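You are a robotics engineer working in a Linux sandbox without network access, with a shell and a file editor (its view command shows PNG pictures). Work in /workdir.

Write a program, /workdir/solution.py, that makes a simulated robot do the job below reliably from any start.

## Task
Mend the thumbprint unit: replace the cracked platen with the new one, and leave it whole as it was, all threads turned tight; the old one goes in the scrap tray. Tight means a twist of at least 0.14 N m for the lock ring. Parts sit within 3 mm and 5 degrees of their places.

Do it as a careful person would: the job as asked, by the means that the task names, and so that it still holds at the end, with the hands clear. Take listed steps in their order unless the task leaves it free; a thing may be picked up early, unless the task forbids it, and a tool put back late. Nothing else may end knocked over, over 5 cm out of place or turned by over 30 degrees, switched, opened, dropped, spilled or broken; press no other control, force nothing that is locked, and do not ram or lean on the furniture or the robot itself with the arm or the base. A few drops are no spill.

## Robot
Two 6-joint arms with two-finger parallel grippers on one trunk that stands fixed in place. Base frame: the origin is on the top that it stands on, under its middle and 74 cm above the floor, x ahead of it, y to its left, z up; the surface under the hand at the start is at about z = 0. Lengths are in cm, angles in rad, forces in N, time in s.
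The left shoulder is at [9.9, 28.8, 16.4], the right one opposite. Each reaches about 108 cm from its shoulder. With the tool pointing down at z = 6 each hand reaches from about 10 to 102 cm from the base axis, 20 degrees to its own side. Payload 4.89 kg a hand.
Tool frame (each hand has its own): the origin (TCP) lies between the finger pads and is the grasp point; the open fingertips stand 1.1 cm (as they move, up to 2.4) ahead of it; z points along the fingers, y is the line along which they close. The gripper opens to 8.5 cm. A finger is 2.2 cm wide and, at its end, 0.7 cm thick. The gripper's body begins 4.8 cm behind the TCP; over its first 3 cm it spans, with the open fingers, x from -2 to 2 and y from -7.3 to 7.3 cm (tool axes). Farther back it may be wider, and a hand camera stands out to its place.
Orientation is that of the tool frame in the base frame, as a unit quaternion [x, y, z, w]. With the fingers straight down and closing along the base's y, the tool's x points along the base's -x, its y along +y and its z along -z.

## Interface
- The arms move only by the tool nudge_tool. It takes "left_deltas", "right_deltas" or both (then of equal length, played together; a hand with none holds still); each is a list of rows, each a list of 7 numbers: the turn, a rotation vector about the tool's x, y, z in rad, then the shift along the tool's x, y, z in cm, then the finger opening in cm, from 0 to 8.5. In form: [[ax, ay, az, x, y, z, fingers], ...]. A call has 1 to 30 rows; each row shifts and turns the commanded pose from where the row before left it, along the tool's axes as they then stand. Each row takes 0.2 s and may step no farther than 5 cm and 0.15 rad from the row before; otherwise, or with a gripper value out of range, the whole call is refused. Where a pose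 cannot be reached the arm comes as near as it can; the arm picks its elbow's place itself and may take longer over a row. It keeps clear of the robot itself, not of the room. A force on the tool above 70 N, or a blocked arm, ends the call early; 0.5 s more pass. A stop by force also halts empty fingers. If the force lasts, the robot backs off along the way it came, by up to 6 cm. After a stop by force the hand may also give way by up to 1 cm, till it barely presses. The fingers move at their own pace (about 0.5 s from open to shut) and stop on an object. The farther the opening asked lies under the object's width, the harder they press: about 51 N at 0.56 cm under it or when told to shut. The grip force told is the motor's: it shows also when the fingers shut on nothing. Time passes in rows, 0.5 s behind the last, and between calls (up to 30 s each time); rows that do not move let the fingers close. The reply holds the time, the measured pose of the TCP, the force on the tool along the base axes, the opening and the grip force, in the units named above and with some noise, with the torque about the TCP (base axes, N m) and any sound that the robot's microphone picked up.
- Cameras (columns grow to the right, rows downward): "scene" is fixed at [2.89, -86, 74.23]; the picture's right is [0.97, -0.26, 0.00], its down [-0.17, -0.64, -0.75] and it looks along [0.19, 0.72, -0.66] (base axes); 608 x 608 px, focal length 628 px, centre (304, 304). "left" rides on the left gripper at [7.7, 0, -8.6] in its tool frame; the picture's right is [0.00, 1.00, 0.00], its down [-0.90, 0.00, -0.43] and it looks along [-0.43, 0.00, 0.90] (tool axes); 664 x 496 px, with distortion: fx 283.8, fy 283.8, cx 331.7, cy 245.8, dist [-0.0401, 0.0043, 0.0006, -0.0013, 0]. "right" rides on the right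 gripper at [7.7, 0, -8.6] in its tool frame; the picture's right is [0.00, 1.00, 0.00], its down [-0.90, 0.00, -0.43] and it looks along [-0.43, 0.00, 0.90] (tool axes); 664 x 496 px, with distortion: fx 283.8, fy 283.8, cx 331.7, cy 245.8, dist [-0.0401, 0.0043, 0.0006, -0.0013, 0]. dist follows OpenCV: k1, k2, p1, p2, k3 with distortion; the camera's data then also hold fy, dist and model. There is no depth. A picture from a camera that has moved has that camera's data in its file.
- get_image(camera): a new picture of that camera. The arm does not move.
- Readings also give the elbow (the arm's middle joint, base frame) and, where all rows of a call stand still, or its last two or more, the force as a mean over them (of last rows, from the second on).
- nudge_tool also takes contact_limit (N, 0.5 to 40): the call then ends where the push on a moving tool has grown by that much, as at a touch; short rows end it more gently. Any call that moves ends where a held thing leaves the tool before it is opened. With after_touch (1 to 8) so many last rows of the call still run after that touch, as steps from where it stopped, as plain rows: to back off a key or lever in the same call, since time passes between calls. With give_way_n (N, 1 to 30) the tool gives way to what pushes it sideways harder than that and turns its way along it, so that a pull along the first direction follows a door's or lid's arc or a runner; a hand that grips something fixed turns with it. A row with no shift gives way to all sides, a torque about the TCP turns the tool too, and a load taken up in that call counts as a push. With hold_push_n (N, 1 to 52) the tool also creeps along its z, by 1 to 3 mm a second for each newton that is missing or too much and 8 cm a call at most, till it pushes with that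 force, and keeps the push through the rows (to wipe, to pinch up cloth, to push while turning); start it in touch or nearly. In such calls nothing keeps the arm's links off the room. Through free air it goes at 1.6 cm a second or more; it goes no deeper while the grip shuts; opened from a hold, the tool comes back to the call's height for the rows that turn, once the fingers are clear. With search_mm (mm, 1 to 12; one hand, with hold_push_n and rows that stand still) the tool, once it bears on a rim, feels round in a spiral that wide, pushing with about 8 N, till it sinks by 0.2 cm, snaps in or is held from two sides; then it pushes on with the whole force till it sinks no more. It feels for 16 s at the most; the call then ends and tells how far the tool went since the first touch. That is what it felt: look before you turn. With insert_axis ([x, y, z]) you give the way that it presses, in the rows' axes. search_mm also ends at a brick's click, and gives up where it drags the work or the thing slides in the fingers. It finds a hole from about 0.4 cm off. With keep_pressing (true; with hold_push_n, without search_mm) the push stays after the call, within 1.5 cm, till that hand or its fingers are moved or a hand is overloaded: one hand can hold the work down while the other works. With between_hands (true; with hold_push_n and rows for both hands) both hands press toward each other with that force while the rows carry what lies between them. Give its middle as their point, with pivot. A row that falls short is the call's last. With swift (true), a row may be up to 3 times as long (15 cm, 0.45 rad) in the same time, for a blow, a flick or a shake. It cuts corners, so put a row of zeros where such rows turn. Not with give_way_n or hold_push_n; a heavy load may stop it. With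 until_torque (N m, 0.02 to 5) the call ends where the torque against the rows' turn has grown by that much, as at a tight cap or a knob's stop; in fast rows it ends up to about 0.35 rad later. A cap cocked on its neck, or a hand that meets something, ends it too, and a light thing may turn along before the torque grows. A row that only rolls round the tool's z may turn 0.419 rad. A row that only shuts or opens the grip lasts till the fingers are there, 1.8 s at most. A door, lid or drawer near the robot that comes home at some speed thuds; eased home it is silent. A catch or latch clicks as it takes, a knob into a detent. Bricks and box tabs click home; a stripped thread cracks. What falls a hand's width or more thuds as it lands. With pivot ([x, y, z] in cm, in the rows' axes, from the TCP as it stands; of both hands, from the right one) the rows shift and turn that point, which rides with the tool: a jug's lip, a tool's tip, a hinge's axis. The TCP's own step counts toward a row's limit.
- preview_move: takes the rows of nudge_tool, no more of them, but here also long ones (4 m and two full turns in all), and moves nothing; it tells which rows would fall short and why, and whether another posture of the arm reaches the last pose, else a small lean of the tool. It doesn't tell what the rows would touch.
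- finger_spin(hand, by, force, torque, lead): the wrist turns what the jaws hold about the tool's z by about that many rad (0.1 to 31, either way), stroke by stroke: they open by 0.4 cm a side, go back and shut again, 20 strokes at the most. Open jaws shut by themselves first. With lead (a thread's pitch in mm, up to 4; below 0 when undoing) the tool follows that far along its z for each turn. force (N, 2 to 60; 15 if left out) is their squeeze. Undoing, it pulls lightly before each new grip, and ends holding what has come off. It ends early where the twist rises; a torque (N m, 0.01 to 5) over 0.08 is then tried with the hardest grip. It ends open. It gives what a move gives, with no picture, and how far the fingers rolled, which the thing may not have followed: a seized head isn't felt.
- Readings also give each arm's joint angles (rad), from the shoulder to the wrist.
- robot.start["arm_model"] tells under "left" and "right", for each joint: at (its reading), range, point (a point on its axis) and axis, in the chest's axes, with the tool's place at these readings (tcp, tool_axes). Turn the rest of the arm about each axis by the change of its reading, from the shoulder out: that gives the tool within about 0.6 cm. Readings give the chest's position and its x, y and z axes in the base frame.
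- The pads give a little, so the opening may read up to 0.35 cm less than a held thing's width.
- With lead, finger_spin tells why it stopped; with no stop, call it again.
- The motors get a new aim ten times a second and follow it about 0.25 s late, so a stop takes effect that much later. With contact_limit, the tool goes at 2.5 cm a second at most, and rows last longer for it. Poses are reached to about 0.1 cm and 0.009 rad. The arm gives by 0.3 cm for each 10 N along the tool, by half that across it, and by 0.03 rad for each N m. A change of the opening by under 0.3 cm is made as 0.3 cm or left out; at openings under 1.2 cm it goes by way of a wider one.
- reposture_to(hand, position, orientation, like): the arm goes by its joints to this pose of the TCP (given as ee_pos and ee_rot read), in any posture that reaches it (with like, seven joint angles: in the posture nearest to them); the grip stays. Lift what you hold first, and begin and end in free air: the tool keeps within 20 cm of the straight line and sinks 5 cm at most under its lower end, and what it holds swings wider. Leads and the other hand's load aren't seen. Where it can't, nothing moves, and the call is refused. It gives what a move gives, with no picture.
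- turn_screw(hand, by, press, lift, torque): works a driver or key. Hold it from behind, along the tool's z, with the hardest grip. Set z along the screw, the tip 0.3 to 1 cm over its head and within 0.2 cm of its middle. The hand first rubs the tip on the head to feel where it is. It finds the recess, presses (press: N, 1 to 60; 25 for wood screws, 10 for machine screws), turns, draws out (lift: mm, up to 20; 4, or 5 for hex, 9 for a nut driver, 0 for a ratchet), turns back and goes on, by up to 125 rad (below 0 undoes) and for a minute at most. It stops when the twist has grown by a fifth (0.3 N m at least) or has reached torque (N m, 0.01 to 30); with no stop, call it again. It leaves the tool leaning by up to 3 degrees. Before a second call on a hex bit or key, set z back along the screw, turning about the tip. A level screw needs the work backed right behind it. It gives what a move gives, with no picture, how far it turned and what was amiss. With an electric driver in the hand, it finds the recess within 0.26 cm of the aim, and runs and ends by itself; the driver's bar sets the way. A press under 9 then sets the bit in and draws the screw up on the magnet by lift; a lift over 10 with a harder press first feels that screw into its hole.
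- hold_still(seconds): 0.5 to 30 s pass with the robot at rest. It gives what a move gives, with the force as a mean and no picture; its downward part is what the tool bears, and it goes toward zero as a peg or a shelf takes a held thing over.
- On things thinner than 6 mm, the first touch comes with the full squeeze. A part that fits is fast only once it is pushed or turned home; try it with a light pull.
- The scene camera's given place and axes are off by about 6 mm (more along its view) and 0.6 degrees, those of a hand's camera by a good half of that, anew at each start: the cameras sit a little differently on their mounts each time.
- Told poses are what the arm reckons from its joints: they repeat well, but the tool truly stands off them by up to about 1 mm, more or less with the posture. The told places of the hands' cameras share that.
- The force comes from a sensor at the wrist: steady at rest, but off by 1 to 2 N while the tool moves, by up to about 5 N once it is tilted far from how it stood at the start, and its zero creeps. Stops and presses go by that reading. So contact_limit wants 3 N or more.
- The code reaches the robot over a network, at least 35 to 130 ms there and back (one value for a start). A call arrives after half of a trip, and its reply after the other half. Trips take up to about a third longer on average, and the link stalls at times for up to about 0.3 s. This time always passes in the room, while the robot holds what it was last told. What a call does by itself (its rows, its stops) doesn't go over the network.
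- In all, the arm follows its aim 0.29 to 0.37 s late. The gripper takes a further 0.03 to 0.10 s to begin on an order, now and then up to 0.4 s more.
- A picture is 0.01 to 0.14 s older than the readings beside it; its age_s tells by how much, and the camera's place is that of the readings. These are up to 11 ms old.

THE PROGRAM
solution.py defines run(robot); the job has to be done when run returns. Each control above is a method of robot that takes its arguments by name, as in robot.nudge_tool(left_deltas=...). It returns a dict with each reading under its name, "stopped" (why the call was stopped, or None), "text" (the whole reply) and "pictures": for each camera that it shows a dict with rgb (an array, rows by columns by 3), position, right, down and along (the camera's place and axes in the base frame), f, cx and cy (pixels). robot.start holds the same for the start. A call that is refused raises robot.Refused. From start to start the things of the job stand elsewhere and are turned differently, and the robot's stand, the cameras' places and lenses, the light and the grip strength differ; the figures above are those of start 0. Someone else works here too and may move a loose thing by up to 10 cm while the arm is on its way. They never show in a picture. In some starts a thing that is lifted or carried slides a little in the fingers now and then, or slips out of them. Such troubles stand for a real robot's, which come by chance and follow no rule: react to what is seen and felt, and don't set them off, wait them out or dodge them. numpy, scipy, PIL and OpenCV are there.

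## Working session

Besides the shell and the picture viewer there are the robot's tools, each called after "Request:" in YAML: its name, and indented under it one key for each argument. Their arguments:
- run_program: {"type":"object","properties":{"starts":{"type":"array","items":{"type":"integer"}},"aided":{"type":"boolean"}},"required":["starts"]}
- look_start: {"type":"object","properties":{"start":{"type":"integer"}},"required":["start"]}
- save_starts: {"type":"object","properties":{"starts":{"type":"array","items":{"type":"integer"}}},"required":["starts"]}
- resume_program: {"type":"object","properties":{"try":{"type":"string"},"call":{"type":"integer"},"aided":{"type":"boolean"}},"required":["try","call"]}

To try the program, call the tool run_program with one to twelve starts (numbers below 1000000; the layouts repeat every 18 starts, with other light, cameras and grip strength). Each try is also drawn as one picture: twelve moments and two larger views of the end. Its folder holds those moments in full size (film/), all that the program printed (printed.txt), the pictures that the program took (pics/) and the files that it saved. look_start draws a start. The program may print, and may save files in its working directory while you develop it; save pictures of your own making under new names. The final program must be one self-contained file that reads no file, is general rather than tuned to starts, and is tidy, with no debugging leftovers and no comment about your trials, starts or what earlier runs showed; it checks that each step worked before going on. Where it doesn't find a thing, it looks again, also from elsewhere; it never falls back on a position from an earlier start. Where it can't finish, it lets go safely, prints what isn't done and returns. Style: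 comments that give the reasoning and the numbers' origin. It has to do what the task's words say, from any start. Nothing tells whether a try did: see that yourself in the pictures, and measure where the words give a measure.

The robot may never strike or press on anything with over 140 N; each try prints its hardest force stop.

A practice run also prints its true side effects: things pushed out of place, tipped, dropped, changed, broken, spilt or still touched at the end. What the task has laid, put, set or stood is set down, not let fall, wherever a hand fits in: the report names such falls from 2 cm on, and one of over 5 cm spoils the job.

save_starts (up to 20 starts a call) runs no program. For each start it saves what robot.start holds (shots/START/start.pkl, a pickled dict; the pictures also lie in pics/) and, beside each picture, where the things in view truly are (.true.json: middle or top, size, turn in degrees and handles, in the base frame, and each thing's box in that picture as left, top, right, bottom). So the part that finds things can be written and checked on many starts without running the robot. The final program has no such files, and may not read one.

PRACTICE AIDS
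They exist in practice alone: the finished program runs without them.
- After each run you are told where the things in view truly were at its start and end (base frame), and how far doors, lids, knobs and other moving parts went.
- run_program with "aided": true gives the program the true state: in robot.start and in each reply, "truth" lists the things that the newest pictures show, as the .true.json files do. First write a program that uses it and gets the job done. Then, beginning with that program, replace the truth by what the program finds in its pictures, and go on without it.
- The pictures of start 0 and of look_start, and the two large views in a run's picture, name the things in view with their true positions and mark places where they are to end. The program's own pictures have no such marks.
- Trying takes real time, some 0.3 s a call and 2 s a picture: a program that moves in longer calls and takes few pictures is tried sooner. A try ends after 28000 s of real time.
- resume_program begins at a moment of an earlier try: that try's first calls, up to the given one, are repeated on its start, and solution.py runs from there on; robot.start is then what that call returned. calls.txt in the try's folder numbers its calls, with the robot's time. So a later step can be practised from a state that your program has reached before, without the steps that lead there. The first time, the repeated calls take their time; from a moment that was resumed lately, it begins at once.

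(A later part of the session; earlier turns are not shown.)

```bash
cd /workdir; ls runs | tail -20; cat runs/055_start304/log.txt | head -150
```

```text
054_start191
054_start192
054_start193
054_start194
054_start195
054_start196
054_start197
054_start198
055_start195
055_start199
055_start200
055_start301
055_start302
055_start303
055_start304
055_start305
055_start306
055_start307
055_start308
055_start309
   0.0 c0 STEP find the things
   9.9 c5   v000 l [32.07 15.93 33.96] 0.0 unit31.8,-10.6,0.0/y-6 plat12.9,-10.9,0.0 ring31.8,-10.6,5.6 guid31.8,-10.6,5.0/y-6 old31.8,-10.6,5.5 tray27.0,19.0,0.0
   9.9 c6   v001 r [ 32.08 -16.01  34.07] 0.0 unit31.8,-10.6,0.0/y-6 plat12.9,-10.9,0.0 ring31.8,-10.6,5.6 guid31.8,-10.6,5.0/y-6 old31.8,-10.6,5.5 tray27.0,19.0,0.0
  16.5 c9   v002 l [19.98 16.   34.05] 0.0 unit31.8,-10.6,0.0/y-6 plat12.9,-10.9,0.0 ring31.8,-10.6,5.6 guid31.8,-10.6,5.0/y-6 old31.8,-10.6,5.5 tray27.0,19.0,0.0
  16.5 c10   v003 r [ 20.   -15.94  34.02] -0.0 unit31.8,-10.6,0.0/y-6 plat12.9,-10.9,0.0 ring31.8,-10.6,5.6 guid31.8,-10.6,5.0/y-6 old31.8,-10.6,5.5 tray27.0,19.0,0.0
  21.6 c12 STEP measure the unit
  21.6 c13 chose 27 [ 32.08 -10.74  22.  ] 0.54 0.0
  24.7 c17   v004 r [ 32.06 -10.79  22.01] 0.54 unit31.8,-10.6,0.0/y-6 plat12.9,-10.9,0.0 ring31.8,-10.6,5.6 guid31.8,-10.6,5.0/y-6 old31.8,-10.6,5.5 tray27.0,19.0,0.0
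  24.7 c17 find unit [ 32.16 -10.63] 174.61 0.77
  24.7 c18 chose 27 [ 32.16 -10.63  13.  ] -1.76 0.0
  30.9 c22   v005 r [ 32.16 -10.56  13.04] -1.76 unit31.8,-10.6,0.0/y-6 plat12.9,-10.9,0.0 ring31.8,-10.6,5.6 guid31.8,-10.6,5.0/y-6 old31.8,-10.6,5.5 tray27.0,19.0,0.0
  30.9 c23 chose 27 [ 32.16 -10.63  13.  ] -0.26 0.0
  35.2 c27   v006 r [ 32.22 -10.64  13.  ] -0.26 unit31.8,-10.6,0.0/y-6 plat12.9,-10.9,0.0 ring31.8,-10.6,5.6 guid31.8,-10.6,5.0/y-6 old31.8,-10.6,5.5 tray27.0,19.0,0.0
  35.2 c28 chose 27 [ 32.16 -10.63  13.  ] 1.34 0.0
  39.6 c32   v007 r [ 32.21 -10.63  13.04] 1.35 unit31.8,-10.6,0.0/y-6 plat12.9,-10.9,0.0 ring31.8,-10.6,5.6 guid31.8,-10.6,5.0/y-6 old31.8,-10.6,5.5 tray27.0,19.0,0.0
  39.6 c33 chose 27 [ 32.16 -10.63  13.  ] 2.84 0.0
  43.9 c37   v008 r [ 32.21 -10.61  13.01] 2.84 unit31.8,-10.6,0.0/y-6 plat12.9,-10.9,0.0 ring31.8,-10.6,5.6 guid31.8,-10.6,5.0/y-6 old31.8,-10.6,5.5 tray27.0,19.0,0.0
  43.9 c38 chose 27 [ 32.16 -10.63  19.  ] 2.84 0.0
  46.2 c41   v009 r [ 32.04 -10.67  19.  ] 2.84 unit31.8,-10.6,0.0/y-6 plat12.9,-10.9,0.0 ring31.8,-10.6,5.6 guid31.8,-10.6,5.0/y-6 old31.8,-10.6,5.5 tray27.0,19.0,0.0
  46.2 c42 chose 27 [ 32.16 -10.63  19.  ] 1.34 0.0
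  50.5 c46   v010 r [ 32.18 -10.62  18.98] 1.35 unit31.8,-10.6,0.0/y-6 plat12.9,-10.9,0.0 ring31.8,-10.6,5.6 guid31.8,-10.6,5.0/y-6 old31.8,-10.6,5.5 tray27.0,19.0,0.0
  50.5 c47 chose 27 [ 32.16 -10.63  19.  ] -0.26 0.0
  54.9 c51   v011 r [ 32.19 -10.62  18.98] -0.25 unit31.8,-10.6,0.0/y-6 plat12.9,-10.9,0.0 ring31.8,-10.6,5.6 guid31.8,-10.6,5.0/y-6 old31.8,-10.6,5.5 tray27.0,19.0,0.0
  54.9 c52 chose 27 [ 32.16 -10.63  19.  ] -1.76 0.0
  59.2 c56   v012 r [ 32.19 -10.6   18.95] -1.76 unit31.8,-10.6,0.0/y-6 plat12.9,-10.9,0.0 ring31.8,-10.6,5.6 guid31.8,-10.6,5.0/y-6 old31.8,-10.6,5.5 tray27.0,19.0,0.0
  59.2 c56 calibrated [ 0.24 -0.1  -0.61 -0.    0.   -0.  ] 0.98
  59.2 c56 STEP take off the finger guide
  59.2 c57 chose 28 [ 31.78 -10.6    8.4 ] -1.66 0.0
  61.1 c59   v013 r [ 31.8  -10.65  12.9 ] -1.67 unit31.8,-10.6,0.0/y-6 plat12.9,-10.9,0.0 ring31.8,-10.6,5.6 guid31.8,-10.6,5.0/y-6 old31.8,-10.6,5.5 tray27.0,19.0,0.0
  61.1 c59 see unit [ 31.78 -10.61] 174.78 1.93 [1.0]
  71.3 c66 closed finger guide 5.51 [-0.1  0.3 -0.2]
  71.3 c67   v014 r [ 31.75 -10.64   8.47] -1.66 unit31.8,-10.6,0.0/y-6 plat12.9,-10.9,0.0 ring31.8,-10.6,5.6 guid31.8,-10.6,5.0/y-6 old31.8,-10.6,5.5 tray27.0,19.0,0.0
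  71.3 c67 held finger guide [-0.03  0.01  0.  ] 0.09
  72.7 c68 pull 0.02 [ 0.9   0.9  -6.4  -0.08 -0.05 -0.02]
  72.7 c69    SOUND heard pop [0.3, -0.1, -1.0] [-0.1, -1.6, -0.2]
  75.6 c70 pull 0.02 [ 0.5   0.   -0.3  -0.02  0.02  0.03]
  78.3 c72 chose 341 [ 34.99 -27.01   3.47] -1.66 0.0
  83.0 c76   v015 r [ 35.01 -27.02   8.  ] -1.66 unit31.8,-10.6,0.0/y-6 plat12.9,-10.9,0.0 ring31.8,-10.6,5.6 guid35.0,-27.0,4.5/y-6 old31.8,-10.6,5.5 tray27.0,19.0,0.0
  83.0 c76 held finger guide [-0. -0.  0.] 0.09
  83.0 c77    STOP stopped in row 10 (right hand): the held thing left the tool; the commanded pose is now the measured one
  86.1 c77 TROUBLE the finger guide slipped out of the fingers
  89.0 c79 chose 27 [ 31.78 -10.61  22.  ] 0.55 0.0
  94.2 c83   v016 r [ 31.84 -10.63  21.96] 0.55 unit31.8,-10.6,0.0/y-6 plat12.9,-10.9,0.0 ring31.8,-10.6,5.6 guid33.9,-27.1,0.0/y-1 old31.8,-10.6,5.5 tray27.0,19.0,0.0
  94.2 c83 find unit [ 31.67 -10.63] 174.7 0.9
  94.2 c84 chose 27 [ 35.11 -27.01  20.  ] -2.24 0.0
 101.0 c88   v017 r [ 35.07 -26.96  19.91] -2.24 unit31.8,-10.6,0.0/y-6 plat12.9,-10.9,0.0 ring31.8,-10.6,5.6 guid33.9,-27.1,0.0/y-1 old31.8,-10.6,5.5 tray27.0,19.0,0.0
 101.0 c89 chose 27 [ 35.11 -27.01  20.  ] -0.74 0.0
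 105.2 c93   v018 r [ 35.13 -27.05  20.02] -0.75 unit31.8,-10.6,0.0/y-6 plat12.9,-10.9,0.0 ring31.8,-10.6,5.6 guid33.9,-27.1,0.0/y-1 old31.8,-10.6,5.5 tray27.0,19.0,0.0
 105.2 c94 chose 27 [ 35.11 -27.01  20.  ] 0.86 0.0
 109.7 c98   v019 r [ 35.13 -27.04  19.99] 0.86 unit31.8,-10.6,0.0/y-6 plat12.9,-10.9,0.0 ring31.8,-10.6,5.6 guid33.9,-27.1,0.0/y-1 old31.8,-10.6,5.5 tray27.0,19.0,0.0
 109.7 c99 chose 27 [ 35.11 -27.01  20.  ] 2.36 0.0
 114.0 c103   v020 r [ 35.09 -27.02  19.95] 2.36 unit31.8,-10.6,0.0/y-6 plat12.9,-10.9,0.0 ring31.8,-10.6,5.6 guid33.9,-27.1,0.0/y-1 old31.8,-10.6,5.5 tray27.0,19.0,0.0
 114.0 c104 chose 27 [ 36.39 -24.02  13.  ] -2.24 0.0
 123.7 c109   v021 r [ 36.36 -24.03  13.02] -2.25 unit31.8,-10.6,0.0/y-6 plat12.9,-10.9,0.0 ring31.8,-10.6,5.6 guid33.9,-27.1,0.0/y-1 old31.8,-10.6,5.5 tray27.0,19.0,0.0
 123.7 c110 chose 27 [ 30.95 -24.43  13.  ] -0.74 0.0
 127.9 c114   v022 r [ 31.03 -24.43  13.06] -0.74 unit31.8,-10.6,0.0/y-6 plat12.9,-10.9,0.0 seal31.8,-10.6,7.3 ring31.8,-10.6,5.6 guid33.9,-27.1,0.0/y-1 old31.8,-10.6,5.5 tray27.0,19.0,0.0
 127.9 c115 chose 27 [ 31.27 -30.16  13.  ] 0.86 0.0
 132.4 c119   v023 r [ 31.27 -30.16  13.05] 0.85 unit31.8,-10.6,0.0/y-6 plat12.9,-10.9,0.0 ring31.8,-10.6,5.6 guid33.9,-27.1,0.0/y-1 old31.8,-10.6,5.5 tray27.0,19.0,0.0
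 132.4 c120 chose 27 [ 36.72 -29.97  13.  ] 2.36 0.0
 136.7 c124   v024 r [ 36.74 -29.99  13.04] 2.36 unit31.8,-10.6,0.0/y-6 plat12.9,-10.9,0.0 ring31.8,-10.6,5.6 guid33.9,-27.1,0.0/y-1 old31.8,-10.6,5.5 tray27.0,19.0,0.0
 136.7 c124 measured finger guide [ 33.88 -27.31   2.52] [ 33.93 -27.1   -0.03] 0.07 1.8
 136.7 c125 chose 19 [ 33.92 -27.1    3.37] 1.57 0.0
 170.1 c129   v025 r [ 33.93 -27.     7.88] 1.57 unit31.8,-10.6,0.0/y-6 plat12.9,-10.9,0.0 ring31.8,-10.6,5.6 guid34.7,-21.4,0.0/y-2 old31.8,-10.6,5.5 tray27.0,19.0,0.0
 170.1 c129 see finger guide [ 34.44 -26.82] 178.44 0.61 [0.25, 0.36]
 170.1 c129 TROUBLE the finger guide is not where it was
 173.6 c131 chose 27 [ 31.67 -10.63  22.  ] 2.05 0.0
 176.7 c135   v026 r [ 31.74 -10.66  21.98] 2.05 unit31.8,-10.6,0.0/y-6 plat12.9,-10.9,0.0 ring31.8,-10.6,5.6 guid34.7,-21.4,0.0/y-2 old31.8,-10.6,5.5 tray27.0,19.0,0.0
 176.7 c135 find unit [ 31.73 -10.64] 174.71 0.98
 176.7 c136 chose 27 [ 33.93 -27.1   20.  ] -2.24 0.0
 186.2 c141   v027 r [ 33.98 -27.07  20.1 ] -2.24 unit31.8,-10.6,0.0/y-6 plat12.9,-10.9,0.0 ring31.8,-10.6,5.6 guid34.7,-21.4,0.0/y-2 old31.8,-10.6,5.5 tray27.0,19.0,0.0
 186.2 c142 chose 27 [ 33.93 -27.1   20.  ] -0.74 0.0
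 190.5 c146   v028 r [ 33.89 -27.04  20.02] -0.74 unit31.8,-10.6,0.0/y-6 plat12.9,-10.9,0.0 ring31.8,-10.6,5.6 guid34.7,-21.4,0.0/y-2 old31.8,-10.6,5.5 tray27.0,19.0,0.0
 190.5 c147 chose 27 [ 33.93 -27.1   20.  ] 0.86 0.0
 195.0 c151   v029 r [ 33.92 -27.09  19.95] 0.86 unit31.8,-10.6,0.0/y-6 plat12.9,-10.9,0.0 ring31.8,-10.6,5.6 guid34.7,-21.4,0.0/y-2 old31.8,-10.6,5.5 tray27.0,19.0,0.0
 195.0 c152 chose 27 [ 33.93 -27.1   20.  ] 2.36 0.0
 199.3 c156   v030 r [ 33.95 -27.08  20.04] 2.35 unit31.8,-10.6,0.0/y-6 plat12.9,-10.9,0.0 ring31.8,-10.6,5.6 guid34.7,-21.4,0.0/y-2 old31.8,-10.6,5.5 tray27.0,19.0,0.0
 199.3 c157 chose 18 [ 36. -18.  30.] -1.98 0.0
 208.3 c162   v031 r [ 36.03 -18.08  29.9 ] -1.97 unit31.8,-10.6,0.0/y-6 plat12.9,-10.9,0.0 ring31.8,-10.6,5.6 guid34.7,-21.4,0.0/y-2 old31.8,-10.6,5.5 tray27.0,19.0,0.0
 208.3 c163 chose 18 [ 36. -18.  30.] -0.48 0.0
 212.6 c167   v032 r [ 35.97 -17.95  30.03] -0.48 unit31.8,-10.6,0.0/y-6 plat12.9,-10.9,0.0 ring31.8,-10.6,5.6 guid34.7,-21.4,0.0/y-2 old31.8,-10.6,5.5 tray27.0,19.0,0.0
 212.6 c168 chose 18 [ 36. -18.  30.] 1.12 0.0
 217.1 c172   v033 r [ 35.96 -17.94  30.01] 1.12 unit31.8,-10.6,0.0/y-6 plat12.9,-10.9,0.0 ring31.8,-10.6,5.6 guid34.7,-21.4,0.0/y-2 old31.8,-10.6,5.5 tray27.0,19.0,0.0
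 217.1 c173 chose 18 [ 36. -18.  30.] 2.62 0.0
 221.4 c177   v034 r [ 36.01 -18.    30.03] 2.62 unit31.8,-10.6,0.0/y-6 plat12.9,-10.9,0.0 ring31.8,-10.6,5.6 guid34.7,-21.4,0.0/y-2 old31.8,-10.6,5.5 tray27.0,19.0,0.0
 221.4 c178 chose 21 [ 44.92 -24.07  13.  ] -2.27 0.0
 231.4 c183   v035 r [ 44.85 -24.08  12.9 ] -2.26 unit31.8,-10.6,0.0/y-6 plat12.9,-10.9,0.0 ring31.8,-10.6,5.6 guid34.7,-21.4,0.0/y-2 old31.8,-10.6,5.5 tray27.0,19.0,0.0
 231.4 c184 chose 25 [ 47.47 -24.37  13.  ] -0.77 0.0
 236.8 c189   v036 r [ 47.53 -24.35  13.04] -0.77 unit31.8,-10.6,0.0/y-6 plat12.9,-10.9,0.0 ring31.8,-10.6,5.6 guid34.7,-21.4,0.0/y-2 old31.8,-10.6,5.5 tray27.0,19.0,0.0
 236.8 c190 chose 21 [ 47.67 -30.11  21.  ] 0.83 0.0
 241.3 c194   v037 r [ 47.61 -30.18  20.93] 0.83 unit31.8,-10.6,0.0/y-6 plat12.9,-10.9,0.0 ring31.8,-10.6,5.6 guid34.7,-21.4,0.0/y-2 old31.8,-10.6,5.5 tray27.0,19.0,0.0
 241.3 c195 chose 17 [ 45.13 -30.03  13.  ] 2.33 0.0
 245.6 c199   v038 r [ 45.14 -30.03  12.99] 2.34 unit31.8,-10.6,0.0/y-6 plat12.9,-10.9,0.0 ring31.8,-10.6,5.6 guid34.7,-21.4,0.0/y-2 old31.8,-10.6,5.5 tray27.0,19.0,0.0
 245.6 c199 measured finger guide [ 50.36 -27.14   0.37] [ 48.37 -27.96   1.26] 90.07 0.14
 245.6 c200 chose 21 [ 44.13 -22.84  13.  ] -2.24 0.0
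 284.9 c205   v039 r [ 44.15 -22.8   12.99] -2.24 unit31.8,-10.6,0.0/y-6 plat12.9,-10.9,0.0 ring31.8,-10.6,5.6 guid34.7,-21.4,0.0/y-2 old31.8,-10.6,5.5 tray27.0,19.0,0.0
 284.9 c206 chose 25 [ 46.69 -23.29  13.  ] -0.74 0.0
 290.3 c211   v040 r [ 46.69 -23.24  12.98] -0.74 unit31.8,-10.6,0.0/y-6 plat12.9,-10.9,0.0 ring31.8,-10.6,5.6 guid34.7,-21.4,0.0/y-2 old31.8,-10.6,5.5 tray27.0,19.0,0.0
 290.3 c212 chose 21 [ 47.05 -29.02  21.  ] 0.86 0.0
 294.8 c216   v041 r [ 47.09 -29.11  21.04] 0.86 unit31.8,-10.6,0.0/y-6 plat12.9,-10.9,0.0 ring31.8,-10.6,5.6 guid34.7,-21.4,0.0/y-2 old31.8,-10.6,5.5 tray27.0,19.0,0.0
 294.8 c217 chose 18 [ 44.49 -28.8   13.  ] 2.36 0.0
 299.1 c221   v042 r [ 44.48 -28.81  13.02] 2.36 unit31.8,-10.6,0.0/y-6 plat12.9,-10.9,0.0 ring31.8,-10.6,5.6 guid34.7,-21.4,0.0/y-2 old31.8,-10.6,5.5 tray27.0,19.0,0.0
 299.1 c221 measured finger guide [ 50.24 -26.12   5.57] [ 48.77 -27.44   5.23] 109.03 0.87
 299.1 c221 TROUBLE the right hand cannot get to where it is needed
 335.1 c225 chose 27 [ 31.73 -10.64  22.  ] -2.39 0.0
 341.1 c229   v043 l [ 31.68 -10.59  21.92] -2.39 unit31.8,-10.6,0.0/y-6 plat12.9,-10.9,0.0 ring31.8,-10.6,5.6 guid34.7,-21.4,0.0/y-2 old31.8,-10.6,5.5 tray27.0,19.0,0.0
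 341.1 c229 find unit [ 31.88 -10.24] -5.9 0.86
 341.1 c230 chose 27 [ 31.88 -10.24  13.  ] -3.18 0.0
 344.9 c234   v044 l [ 31.91 -10.22  12.99] -3.18 unit31.8,-10.6,0.0/y-6 plat12.9,-10.9,0.0 ring31.8,-10.6,5.6 guid34.7,-21.4,0.0/y-2 old31.8,-10.6,5.5 tray27.0,19.0,0.0
 344.9 c235 chose 27 [ 31.88 -10.24  13.  ] -1.68 0.0
 349.2 c239   v045 l [ 31.89 -10.26  12.98] -1.68 unit31.8,-10.6,0.0/y-6 plat12.9,-10.9,0.0 ring31.8,-10.6,5.6 guid34.7,-21.4,0.0/y-2 old31.8,-10.6,5.5 tray27.0,19.0,0.0
 349.2 c240 chose 27 [ 31.88 -10.24  13.  ] -0.08 0.0
 353.7 c244   v046 l [ 31.89 -10.26  12.95] -0.08 unit31.8,-10.6,0.0/y-6 plat12.9,-10.9,0.0 ring31.8,-10.6,5.6 guid34.7,-21.4,0.0/y-2 old31.8,-10.6,5.5 tray27.0,19.0,0.0
 353.7 c245 chose 27 [ 31.88 -10.24  13.  ] 1.42 0.0
 358.0 c249   v047 l [ 31.89 -10.27  13.  ] 1.42 unit31.8,-10.6,0.0/y-6 plat12.9,-10.9,0.0 ring31.8,-10.6,5.6 guid34.7,-21.4,0.0/y-2 old31.8,-10.6,5.5 tray27.0,19.0,0.0
 358.0 c250 chose 27 [ 31.88 -10.24  19.  ] 1.42 0.0
 360.5 c253   v048 l [ 31.86 -10.27  18.99] 1.42 unit31.8,-10.6,0.0/y-6 plat12.9,-10.9,0.0 ring31.8,-10.6,5.6 guid34.7,-21.4,0.0/y-2 old31.8,-10.6,5.5 tray27.0,19.0,0.0
 360.5 c254 chose 27 [ 31.88 -10.24  19.  ] -0.08 0.0
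 364.8 c258   v049 l [ 31.84 -10.26  18.99] -0.09 unit31.8,-10.6,0.0/y-6 plat12.9,-10.9,0.0 ring31.8,-10.6,5.6 guid34.7,-21.4,0.0/y-2 old31.8,-10.6,5.5 tray27.0,19.0,0.0
 364.8 c259 chose 27 [ 31.88 -10.24  19.  ] -1.68 0.0
 369.2 c263   v050 l [ 31.84 -10.28  18.96] -1.68 unit31.8,-10.6,0.0/y-6 plat12.9,-10.9,0.0 ring31.8,-10.6,5.6 guid34.7,-21.4,0.0/y-2 old31.8,-10.6,5.5 tray27.0,19.0,0.0
 369.2 c264 chose 27 [ 31.88 -10.24  19.  ] -3.18 0.0
 373.5 c268   v051 l [ 31.85 -10.22  18.99] -3.18 unit31.8,-10.6,0.0/y-6 plat12.9,-10.9,0.0 ring31.8,-10.6,5.6 guid34.7,-21.4,0.0/y-2 old31.8,-10.6,5.5 tray27.0,19.0,0.0
 373.5 c268 calibrated [ 0.17  0.23 -0.19 -0.01  0.    0.  ] 0.99
 373.5 c268 TROUBLE the left hand cannot get to where it is needed
 379.7 c271 chose 27 [ 31.81 -10.65  22.  ] 1.35 0.0
 384.2 c275   v052 r [ 31.87 -10.72  21.92] 1.35 unit31.8,-10.6,0.0/y-6 plat12.9,-10.9,0.0 ring31.8,-10.6,5.6 guid34.7,-21.4,0.0/y-2 old31.8,-10.6,5.5 tray27.0,19.0,0.0
 384.2 c275 find unit [ 31.71 -10.62] 174.65 0.97
 384.2 c275 TROUBLE the right hand cannot get to where it is needed
 388.1 c278 chose 27 [ 31.71 -10.62  22.  ] -1.69 0.0
 395.2 c283   v053 l [ 31.7  -10.56  21.98] -1.69 unit31.8,-10.6,0.0/y-6 plat12.9,-10.9,0.0 ring31.8,-10.6,5.6 guid34.7,-21.4,0.0/y-2 old31.8,-10.6,5.5 tray27.0,19.0,0.0
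 395.2 c283 find unit [ 31.81 -10.64] -5.79 1.0
 395.2 c283 TROUBLE the left hand cannot get to where it is needed
 400.7 c286 chose 27 [ 31.81 -10.64  22.  ] 0.55 0.0
 405.2 c290   v054 r [ 31.74 -10.64  21.99] 0.55 unit31.8,-10.6,0.0/y-6 plat12.9,-10.9,0.0 ring31.8,-10.6,5.6 guid34.7,-21.4,0.0/y-2 old31.8,-10.6,5.5 tray27.0,19.0,0.0
 405.2 c290 find unit [ 31.68 -10.63] -5.34 0.9
 405.2 c290 TROUBLE the right hand cannot get to where it is needed
 409.6 c293 chose 27 [ 31.68 -10.63  22.  ] -0.89 0.0
 415.6 c297   v055 l [ 31.66 -10.6   22.18] -0.89 unit31.8,-10.6,0.0/y-6 plat12.9,-10.9,0.0 ring31.8,-10.6,5.6 guid34.7,-21.4,0.0/y-2 old31.8,-10.6,5.5 tray27.0,19.0,0.0
 415.6 c297 find unit [ 31.83 -10.62] -5.88 0.89
 415.6 c297 TROUBLE the left hand cannot get to where it is needed
```

```bash
cd /workdir; wc -l dev/src/*.py; cat dev/src/e_handling.py
```

```text
   22 dev/src/a_head.py
  528 dev/src/b_geo.py
  273 dev/src/c_hand.py
  253 dev/src/d_bench.py
  266 dev/src/e_handling.py
  277 dev/src/f_job.py
 1619 total


# ---------------------------------------------------------------------------------------------------
# Taking parts and setting them down

LEAD = 0.15 / (2 * np.pi)  # the ring's travel for each rad; its thread has a pitch of 1.5 mm


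class Handling(Bench):
    """Takes parts, sets them down, and turns the lock ring."""

    def close_on(self, thing, pose):
        """Shut the fingers on the part that is between them, and measure how it sits there."""
        hand = self.hand
        hand.tare()
        hand.fingers(0)
        note('closed', thing.name, hand.reads('finger_gap'), hand.wrench[:3])
        if thing in self.stack:
            self.stack.remove(thing)
        # The pads give by up to 0.35 cm; the tray's wall, pinched along with a part, would add 0.25.
        if not -0.4 < hand.reads('finger_gap') - thing.width < 0.12:
            hand.fingers(thing.opening)
            self.at[thing] = pose
            self.unsure.add(thing)
            self.failed.append(hand.pose)
            raise Trouble(f'the fingers missed the {thing.name}')
        self.at.pop(thing, None)
        self.unsure.discard(thing)
        # The pads centre it and square it up, leaving only its tilt about the line between them.
        hand.held, hand.grasp = thing, np.linalg.inv(hand.pose) @ pose
        spot = moved(hand.grasp, thing.grip * Z) * [1, 0, 1]
        squared = pose_of(spot, (np.pi - hand.tilt) * Y) @ pose_of(-thing.grip * Z)
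        hand.grasp = alike(thing, squared, hand.grasp)
        self.see_held(hand, hand.look(), carried=False)

    def let_go(self, hand, sure=False):
        """Open the fingers round the held part; unless sure of it, look for it before it is taken again."""
        thing, self.at[hand.held], hand.held = hand.held, hand.load, None
        if not sure:
            self.unsure.add(thing)
        hand.fingers(thing.opening)

    def stands(self, thing):
        """Whether a part is known to stand upright on the table."""
        known = thing in self.at and thing not in self.unsure
        return known and self.at[thing][2, 3] < 0.3 and lean_of(self.at[thing]) < 0.1

    def fetch(self, thing):
        """Take a part, from the unit or wherever it lies, and lift it clear.

        One that may not sit in the fingers as it seems to is put down first, and measured afresh.
        """
        hand = self.hand
        if hand.held is thing and thing not in self.unsure:
            return
        if hand.held:
            self.park(hand)
        if thing in self.unsure:
            self.locate(thing)
        pose = self.where(thing)
        if lean_of(pose) > 0.3:  # it may have rolled up against another part, which is easier to take
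            for other in filter(self.stands, (GUIDE, RING, SEAL, NEW)):
                if apart(self.at[other][:3, 3], moved(pose, thing.middle)) < other.radius + thing.radius + 1:
                    self.fetch(other)
                    self.park(hand)
        self.close_on(thing, self.straddle(thing, pose))
        if thing is RING:
            self.unscrew()
        self.lift_off()

    def straddle(self, thing, pose):
        """Bring the open fingers down round a part; returns its pose as last seen."""
        hand = self.hand
        # A grip like one that has failed costs about as much as a touch.
        options = [(cost + 8 * sum(np.abs(tool - other).max() < 0.6 for other in self.failed), tool)
                   for cost, tool in grips(thing, pose)]
        grip = np.linalg.inv(pose) @ self.choose(hand, options, thing.opening, thing)
        hand.opening = thing.opening
        top = moved(pose, thing.points)[:, 2].max()
        for _ in range(3):  # with the fingertips 1.5 cm over it
            self.travel(hand, lifted(pose @ grip, top + 4))
            before, view = pose, hand.look()
            pose = shifted(self.see_unit(view), thing.seat * Z) if thing in self.stack else self.see(thing, view)
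            if apart(before[:3, 3], pose[:3, 3]) < 0.4:
                break
        tool = pose @ grip
        hand.go(lifted(tool, top + 3))
        if hand.feel((tool - hand.pose)[:3, 3], 5, 0.3):
            self.failed.append(tool)
            if hand.pose[2, 3] > tool[2, 3] + 0.8:
                if thing not in self.stack:
                    self.unsure.add(thing)
                raise Trouble(f'the fingers met something on their way to the {thing.name}')
            tool = lifted(tool, hand.pose[2, 3] + 0.25)  # a shallower grip, with room for the tips to swing
        hand.settle(tool)
        return pose

    def get(self, thing):
        """Take a part along its axis; one that had to be taken otherwise is stood up and taken anew."""
        for _ in range(5):
            self.fetch(thing)
            if abs(self.hand.tilt) < 0.15:
                return
            self.table.shun(self.hand.load[:3, 3])
            self.park(self.hand)
        raise Trouble(f'the {thing.name} could not be stood up')

    def lift_off(self):
        """Draw the held part straight up, and make sure that the unit stays behind.

        A push fit may hold more than the 19 N that the unit weighs, but lets go when rocked with some
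        0.5 N m. The unit withstands that only while most of its weight is on the table, so the pull is
        brought back to 7 N, which is 2.5 mm of the arm's give, before each rock.
        """
        hand, thing = self.hand, self.hand.held
        for rock, axis in product((0.02, 0.025, 0.03, 0.035, 0.04), (X, Y, None)):
            hand.play(hand.rows_by((0.25 + 0.035 * hand.wrench[2]) * Z, 0.13) + [STILL])
            note('pull', rock, hand.wrench)
            if hand.wrench[2] > -4:
                if not hand.feel(max(CLEAR - hand.lowest, 1) * Z, 8, 0.5):
                    return
            elif axis is None:  # a fit that has snapped back under the fingers yields only to a fresh grip
                hand.ease()
                self.let_go(hand)
                self.close_on(thing, self.at[thing])
            else:
                row = np.r_[rock * axis, 0, 0, 0]
                hand.play([row, STILL, STILL, -row, STILL], pivot=list(hand.grasp[:3, 3]))
        raise Trouble(f'the {thing.name} does not come off')

    def free_spots(self, hand):
        """Spots of bare table with room for the open hand, each with a cost; near the unit is cheap."""
        cells = self.table.CELLS
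        room = cv2.distanceTransform(self.table.bare.astype(np.uint8), cv2.DIST_L2, 5)
        for thing, pose in self.at.items():
            room = np.minimum(room, apart(cells, pose[:3, 3]) - thing.radius)
        for column in self.fixed:
            room = np.minimum(room, apart(cells, column) - 3)
        cost = 8 - np.minimum(room, 8) + 0.2 * apart(cells, self.at[UNIT][:3, 3])  # the open hand is 7.3 cm a side
        cost += 0.1 * np.maximum(0, -hand.outward * cells[..., 1])  # the helper's side is left to the helper
        cost[(room < 4.5) | (abs(apart(cells, hand.base) - 48) > 20)] = np.inf  # amid its reach, it can pitch freely
        while cost.min() < np.inf:
            spot = cells[np.unravel_index(cost.argmin(), cost.shape)]
            yield cost.min(), spot
            cost[apart(cells, spot) < 6] = np.inf

    def placings(self, hand, spots):
        """The tool's poses for setting the held part on these (cost, spot), each with a cost.

        A part that is to be taken again needs room for that: straight from above, or from its top's side if it lies.
        """
        columns, now = self.obstacles(), heading_of(hand.pose)
        for (cost, spot), (turns, pitch), turn in product(spots, rests(hand.tilt), AROUND):
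            if hand.held is not OLD:
                top = (tool_at(spot, now + turn, pitch) @ hand.grasp)[:3, 2]
                again = (tool_at(spot + 3 * Z, np.arctan2(-top[1], -top[0]), PITCH[1]) if turns == 1
                         else tool_at(spot + 3 * Z, now + turn))
                cost += self.crowding(hand, again, hand.held.opening, columns) + hand.cramp(again)
            for lean in (0, 0.18, -0.18):
                if PITCH[0] <= pitch + lean <= PITCH[1]:
                    yield cost + 8 * turns + 15 * abs(lean), hand.holding(spot, now + turn, pitch + lean)

    def set_down(self, hand, spots, within=None):
        """Set the held part down on the best of these (cost, spot), upright if the hand can pitch so."""
        thing = hand.held
        for _ in range(3):
            tilt, tool = hand.tilt, self.choose(hand, self.placings(hand, spots), thing.opening, within)
            self.travel(hand, shifted(tool, 4.5 * Z))
            if hand.calibrated:
                self.see_held(hand, hand.look())
            if abs(hand.tilt - tilt) < 0.1:
                break
        floor = spots[0][1][2]
        # It is lowered by touch, with leeway for a slide in the fingers or a seal that has lost its platen.
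        if not hand.feel((floor - 2.2 - hand.lowest) * Z, 4, 0.2) or hand.lowest > floor + 1.3:
            self.table.shun(hand.load[:3, 3])
            raise Trouble(f'the {thing.name} did not come down on a free spot')
        note('set', thing.name, hand.load[:3, 3], hand.lowest)
        upright = lean_of(hand.load) < 0.25
        self.let_go(hand, sure=upright)
        if upright:
            self.at[thing] = pose_of(self.at[thing][:3, 3] * [1, 1, 0] + floor * Z, yaw_of(self.at[thing]) * Z)
        hand.go(shifted(hand.pose, 6 * Z), step=1.5)

    def park(self, hand):
        """Set the held part down on a free spot of the table."""
        self.set_down(hand, list(islice(self.free_spots(hand), 8)))

    # ----- The thread

    def swing(self, sense):
        """The farthest heading, one way round, to which the hand can roll where it is."""
        hand, place = self.hand, self.hand.pose[:3, 3]
        headings = np.linspace(hand.middle(place) + sense * 2.5, hand.heading(hand.pose), 8)
        return next((heading for heading in headings if hand.reaches(tool_at(place, heading))), headings[-1])

    def regrip(self, heading):
        """Let go of the ring, roll to a heading, and take it again.

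        The joints' play drags the unit a little with each stroke, so the hand centres on it anew.
        """
        hand = self.hand
        hand.ease()
        foot, above = hand.load[:3, 3], (RING.grip + 1.8) * Z
        foot[2] = np.clip(foot[2], RING.seat, RING.seat + 0.45)  # the thread has three turns
        self.let_go(hand)
        hand.go(tool_at(foot + above, heading_of(hand.pose)))
        hand.roll(hand.heading(hand.pose) - heading, 0.4)
        pose = shifted(self.see_unit(hand.look()), foot[2] * Z)
        hand.settle(tool_at(pose[:3, 3] + above, heading))
        self.close_on(RING, pose)

    def bear_down(self, force):
        """Press on the held ring, so that the loose unit grips the table."""
        self.hand.press(force, self.hand.pose[:3, 3] - 0.5 * Z)

    def unscrew(self):
        """Undo the held ring till a light pull lifts it.

        The unit stands loose, and turns along at 0.4 N m. So the hand bears down while the ring may be
        tight, and after that draws it up with some 4 N, lest it catch on the end of the thread.
        """
        hand = self.hand
        tight = hand.load[2, 3] < RING.seat + 0.2
        for _ in range(12):
            level = hand.pose
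            if not hand.feel(0.5 * Z, 5, 0.1):
                return
            hand.settle(level)
            self.regrip(self.swing(-1))
            if tight:
                self.bear_down(10)
                hand.roll(-0.6, 0.05, LEAD)
                note('loosened', hand.wrench)
                if hand.wrench[5] < -0.3:
                    break
                hand.ease()
            hand.play(hand.rows_by(0.2 * Z, 0.2) + [STILL])
            note('drawn', hand.wrench)
            tight = False
            hand.roll(hand.heading(hand.pose) - self.swing(1), 0.2, LEAD, until_torque=0.2)
            note('rolled', hand.wrench, hand.load[2, 3])
            hand.ease()
        raise Trouble('the lock ring does not come off')

    def screw(self):
        """Run the held ring down its thread, and tighten it to 0.23 N m: the 0.14 asked, friction and a margin.

        The twist rises evenly over the last 0.5 rad, and meets a hard stop at 0.25 N m. A stop by torque
        would take hold too late, so the twist is read at rest, and each step goes 60 % of the rest.
        """
        hand = self.hand
        for _ in range(12):
            self.regrip(self.swing(1))
            self.bear_down(3)
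            step, room = 0.05, hand.heading(hand.pose) - self.swing(-1)
            while step < room:
                hand.roll(step, 0.11, LEAD)
                twist = hand.wrench[5]
                if twist > 0.04: note('twist', step, twist, hand.wrench[:3], hand.load[2, 3])
                if twist > 0.225:
                    return
                if twist > 0.12:
                    self.bear_down(8)
                step, room = np.clip(1.3 * (0.22 - twist), 0.02, min(1.6 * step, 0.3)), room - step
        raise Trouble('the lock ring does not get tight')
```

```bash
cd /workdir; cat dev/src/d_bench.py
```

```text
# ---------------------------------------------------------------------------------------------------
# Knowing the table, and moving over it

HIGH = 34.0   # the TCP's height for looking round: the leaflet, the tallest thing here, stands 27 cm
CLEAR = 10.2  # things are carried with their foot at this height, 1.3 cm over the whole unit
SIDES = (-2.3, -0.8, 0.8, 2.3)  # four headings, off the wrist's middle, that see a thing from all round
SEEN = 0.8    # a part's least merit: an overturned platen shows little colour, and earns hardly more
# The trunk between the arms, as columns (x, y, top).
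TRUNK = np.array([[x, y, 10.0] for x in range(-10, 7, 2) for y in (-3, 3)] + [[x, 0, 60.0] for x in (-6, -3, 0)])


class Bench:
    """Both hands, and what they have found out about the things on the table."""

    def __init__(self, robot):
        readings = dict(robot.start)
        self.hands = [Hand(robot, side, readings) for side in ('right', 'left')]
        self.hand, self.helper = self.hands
        self.table = Table()
        self.fixed = TRUNK                # columns that the hands keep away from
        self.stack = [PAIR, RING, GUIDE]  # what sits in the unit, from the bottom up
        self.at = {}                      # the last known poses of the other things that no hand holds
        self.unsure = set()               # the things whose poses are in doubt
        self.failed = []                  # the tool's poses in which taking a part has failed
        self.setbacks = 0                 # how often the present step has gone wrong

    def where(self, thing):
        return shifted(self.at[UNIT], thing.seat * Z) if thing in self.stack else self.at[thing]

    def parts(self):
        """The point clouds of the parts that no hand holds, which may hide some of the unit."""
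        parts = [thing for thing in (*self.stack, *self.at) if thing not in (UNIT, TRAY)]
        return [moved(self.where(thing), thing.points) for thing in parts]

    # ----- Moving

    def obstacles(self, but=None):
        """The columns (x, y, top) of everything on the table but this thing."""
        loose = [moved(pose, thing.tops) for thing, pose in self.at.items() if thing is not but]
        return np.concatenate([self.fixed, *loose])

    def crowding(self, hand, tool, opening, columns):
        """A cost for coming within 3 cm of the obstacles or, but for the fingers, the table; a touch costs 9."""
        balls = hand.balls(tool, opening)
        gaps = balls[:, None, :3] - columns
        gaps[..., 2] = np.maximum(gaps[..., 2], 0)
        room = np.linalg.norm(gaps, axis=2).min(axis=1)
        room[2:] = np.minimum(room[2:], balls[2:, 2])
        return np.sum(np.maximum(3 + balls[:, 3] - room, 0) ** 3) / 3

    def choose(self, hand, options, opening, but=None):
        """Of these (cost, pose) the cheapest in reach, counting in the want of room and the wrist's turn."""
        columns, now, ranked = self.obstacles(but), hand.heading(hand.pose), []
        for cost, tool in options:
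            crowding, heading = self.crowding(hand, tool, opening, columns), hand.heading(tool)
            if crowding < 25 and abs(heading - hand.middle(tool[:3, 3])) < WRIST:
                ranked.append((cost + crowding + hand.cramp(tool) + 0.2 * abs(heading - now), tool))
        for _, tool in sorted(ranked, key=lambda option: option[0])[:40]:
            if hand.reaches(lifted(hand.pose, 16), hand.hub, lifted(tool, 16), shifted(tool, -0.5 * Z)):
                note('chose', len(ranked), tool[:3, 3], hand.heading(tool), lean_of(tool @ DOWN))
                return tool
        raise OutOfReach(hand)

    def travel(self, hand, target):
        """Go up, across and down to a pose, by a way that has room for the camera to swing round."""
        start = hand.pose
        headings = np.array([hand.heading(start), hand.heading(target)])
        if apart(start[:3, 3], target[:3, 3]) < 1.5 and np.ptp(headings) < 0.2 and start[:3, 2] @ target[:3, 2] > 0.98:
            return hand.go(target)
        ways, columns = [], self.obstacles()
        for cost, height in ((0, CLEAR + start[2, 3] - hand.lowest), (3, HIGH)):
            first, last = lifted(start, height), lifted(target, height)
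            ways += [(cost, [first, last]), (cost + 2, [first, lifted(hand.hub, height), last])]
            for share in (0, 0.5, 1):  # the whole turn is made on the spot: first, halfway or last
                place = first[:3, 3] + share * (last - first)[:3, 3]
                if np.abs(headings - hand.middle(place)).max() < WRIST:
                    turn = [shifted(end, place - end[:3, 3]) for end in (first, last)]
                    ways.append((cost + 0.5, [first, *turn, last]))
        ways.sort(key=lambda way: way[0] + max(self.crowding(hand, tool, hand.reads('finger_gap'), columns)
                                               for leg in zip(way[1], way[1][1:]) for tool in hand.path(*leg)))
        return hand.go(*next((way for _, way in ways if hand.reaches(*way, target)), ways[0][1]), target)

    def stand_by(self, hand):
        """Take a hand up and out to its own side, clear of the work and of the other arm."""
        self.travel(hand, tool_at((34, 46 * hand.outward, HIGH + 2), 0))

    def look_at(self, hand, place, turn, height, back=0.0):
        """A view of a place, at a heading this far off the wrist's middle; from farther off if need be."""
        heading = hand.middle(place) + turn
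        over = place * [1, 1, 0] + (-back * np.cos(heading), -back * np.sin(heading), height)
        options = [(0.6 * np.linalg.norm(aside) + 0.4 * up, tool_at(over + aside + up * Z, heading))
                   for aside in grid(8, 8) for up in (0, 8, 16) if height + up <= HIGH + 4]
        self.travel(hand, self.choose(hand, options, hand.opening))
        hand.play([STILL])
        return hand.look()

    # ----- Finding things

    def survey(self):
        """Find the unit, the tray and the new platen, map the table, and settle which hand works."""
        for hand in self.hands:
            hand.go(lifted(hand.pose, HIGH + 2))
        # The hand that is farther out on its own side moves last, and so is not in the other's way.
        order = sorted(self.hands, key=lambda hand: hand.outward * hand.pose[1, 3])
        seen = {UNIT: [], TRAY: [], NEW: []}
        # Mirrored places and headings of the hands. The first two show the table's middle, the others its rest.
        stations = (32, 16, 0), (20, 16, 0), (16, 12, 1.2), (26, 30, 0), (18, 14, -1.2), (42, 18, 0)
        for count, (x, y, turn) in enumerate(stations):
            for hand in order:
                hand.go(tool_at((x, hand.outward * y, HIGH), -hand.outward * turn))
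            for hand in order:
                view = hand.look()
                self.table.add(view)
                for thing in seen:
                    seen[thing] += sightings(view, self.looks(thing), view.hidden())
            found = {thing: pose for thing in seen for pose in agreed(seen[thing])}
            if count and len(found) == len(seen):
                break
        else:
            raise Trouble('not found: ' + ', '.join(thing.name for thing in seen if thing not in found))
        self.at = found
        self.map_fixed()
        # The hand on the side of the unit and the new platen does the work.
        self.hand, self.helper = self.hands if found[UNIT][1, 3] + found[NEW][1, 3] < 10 else self.hands[::-1]
        self.stand_by(self.helper)

    def looks(self, thing):
        """What a thing looks like now: the guide adds to the unit's outline while it is on."""
        return WHOLE if thing is UNIT and GUIDE in self.stack else thing

    def map_fixed(self):
        """Take whatever else covers the table to be shaped like the leaflet, which leans back from the robot.

        That rises by 2 cm for each cm behind its front edge, up to 27 cm.
        """
        known = [(pose[:3, 3], thing.radius + 2) for thing, pose in self.at.items()]
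        strange = self.table.strange(known + [(hand.base, 13) for hand in self.hands] + [(-2 * X, 10)])
        cells = self.table.CELLS[::2, ::2][strange[::2, ::2]]
        offsets = cells[:, None] - cells
        in_line = (np.abs(offsets[..., 1]) < 7) & (offsets[..., 0] < 20)
        behind = np.where(in_line, offsets[..., 0], 0).max(axis=1, initial=0)
        self.fixed = np.r_[TRUNK, cells + np.minimum(4 + 2 * behind, 27)[:, None] * Z]

    def find(self, hand, thing):
        """Look at the unit or the tray from above, and follow it if it has been moved."""
        for turn in np.roll((0, 0, 1.5, -1.5, 0.8, -0.8), -self.setbacks):  # a view that has misled would again
            pose = self.at[thing]
            view = self.look_at(hand, pose[:3, 3], turn, 22)
            mask = view.hidden(moved(hand.load, hand.held.points)) if hand.held else view.hidden()
            for _, seen in sightings(view, self.looks(thing), mask):
                note('find', thing.name, seen[:2, 3], np.degrees(yaw_of(seen)), _)
                if apart(seen[:3, 3], pose[:3, 3]) < 15:  # things are moved by 10 cm at most
                    self.at[thing] = alike(thing, seen, pose)
                    self.unsure.discard(thing)
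                    if apart(seen[:3, 3], pose[:3, 3]) < 2:
                        return
                    break
        raise Trouble(f'the {thing.name} is not to be seen')

    def calibrate(self):
        """Fit the camera's mount and the unit's pose together, to views from four sides and two heights."""
        hand, mount = self.hand, np.zeros(6)
        self.find(hand, UNIT)
        pose = self.at[UNIT]
        views = [self.look_at(hand, pose[:3, 3], turn, height)
                 for height, sides in ((13, SIDES), (19, SIDES[::-1])) for turn in sides]
        masks = [view.hidden() if GUIDE in self.stack else view.hidden(*self.parts()) for view in views]
        pose, share = fit(views, masks, self.looks(UNIT).shapes, pose, mount=mount, reaches=(20, 14, 9, 5, 3, 2, 1.5))
        note('calibrated', mount, share)
        if share < 0.75:
            raise Trouble('the views of the unit do not agree')
        self.at[UNIT], hand.mount, hand.calibrated = pose, mount, True
        if not self.helper.calibrated:
            for view in views:
                self.table.add(view)
            self.map_fixed()

    def locate(self, thing):
        """Search for a part that has been dropped or moved, and measure how it lies."""
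        hand, last, unit = self.hand, self.at[thing][:3, 3], self.at[UNIT][:3, 3]
        hand.opening = 8.5
        self.at[thing] = shifted(self.at[thing], -20 * Z)  # out of the obstacles' way till it is found
        views, tried, columns = [], [], self.obstacles(but=TRAY)
        stations = np.array([[x, y, 0] for x, y in ((22, 0), (14, -18), (14, 18), (36, -18), (36, 18))], float)
        for station in (last, *sorted(stations, key=partial(apart, last))):
            views += [self.look_at(hand, station, turn, HIGH - 4 if views else 20) for turn in SIDES]
            # The robot and the leaflet have patches of the parts' colours; only the unit can hold one up high.
            places = [place for place in islice(crossings(views, [view.hidden() for view in views], thing), 20)
                      if min(apart(arm.base, place) for arm in self.hands) > 8.5
                      and (place[2] < 5 or apart(place, unit) < 10)]
            # A patch that lies within some other thing is most likely a part of that.
            places.sort(key=lambda place: np.any((apart(columns, place) < 1.5) & (columns[:, 2] > place[2])))
            del places[3:]
            if apart(unit, last) < 5:  # fallen back into the unit, it may not stand out by its colour
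                places.insert(1, unit + thing.seat * Z + thing.middle)
            for place in places:
                if all(np.linalg.norm(place - other) > 2 for other in tried):
                    tried.append(place)
                    if self.measure(thing, place):
                        return
        raise Trouble(f'the {thing.name} is nowhere to be seen')

    def measure(self, thing, place):
        """Look closely at a place from all round; returns whether the part is there."""
        views = [self.look_at(self.hand, place, turn, max(13, place[2] + 9), 4) for turn in SIDES]
        masks = [view.hidden() for view in views]
        place = next((other for other in crossings(views, masks, thing) if np.linalg.norm(other - place) < 3), place)
        pose, worth = tumbled(views, masks, thing, place)
        note('measured', thing.name, place, pose[:3, 3], np.degrees(lean_of(pose)), worth)
        if thing is PAIR:  # a fall may knock the platen out of the seal
            seal, alone = tumbled(views, masks, SEAL, place)
            note('alone', alone)
            if alone > max(worth, SEEN):
                self.at[OLD], self.at[SEAL] = self.at.pop(PAIR), seal
                self.unsure.add(OLD)
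                raise Trouble('the seal lies there without the cracked platen')
        if worth > SEEN:
            self.at[thing] = alike(thing, pose, self.at[thing])
            self.unsure.discard(thing)
        return worth > SEEN

    # ----- Measuring again, right before a touch

    def see(self, thing, view, *hiding):
        """Measure a thing where it should be; whatever stands loose may have been shifted."""
        views, masks, pose = [view], [view.hidden(*hiding)], self.at[thing]
        # The shadow at the unit's foot can pass for its outline, 2 mm off; the collar's edge has none.
        shapes = [COLLAR, *thing.shapes] if thing is UNIT else thing.shapes
        fits = [fit(views, masks, shapes, pose)]
        if fits[0][1] < 0.8:
            turns = np.arange(-0.3, 0.31, 0.04) if thing.period or lean_of(pose) > 0.1 else [0]
            guess = coarse(views, masks, shapes, [turned(pose, turn) for turn in turns], grid(1.8, 0.12))[0]
            fits.append(fit(views, masks, shapes, guess))
        worth, pose = max(((merit(views, masks, thing, *one), one[0]) for one in fits), key=lambda one: one[0])
        note('see', thing.name, pose[:2, 3], np.degrees(yaw_of(pose)), worth, [round(float(one[1]), 2) for one in fits])
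        if worth < (1.2 if thing is UNIT else SEEN):
            self.unsure.add(thing)
            raise Trouble(f'the {thing.name} is not where it was')
        self.at[thing] = pose
        return pose

    def see_unit(self, view, *hiding):
        """Measure the unit by its body, whatever sits on it."""
        return self.see(UNIT, view, *self.parts(), *hiding)

    def see_held(self, hand, view, carried=True):
        """Measure how the held part sits in the fingers; returns its pose."""
        pose = in_fingers(view, hand.held, view.tool @ hand.grasp, carried)
        note('held', hand.held.name, (np.linalg.inv(view.tool) @ pose - hand.grasp)[:3, 3], np.degrees(hand.tilt))
        hand.grasp = np.linalg.inv(view.tool) @ pose
        return pose
```

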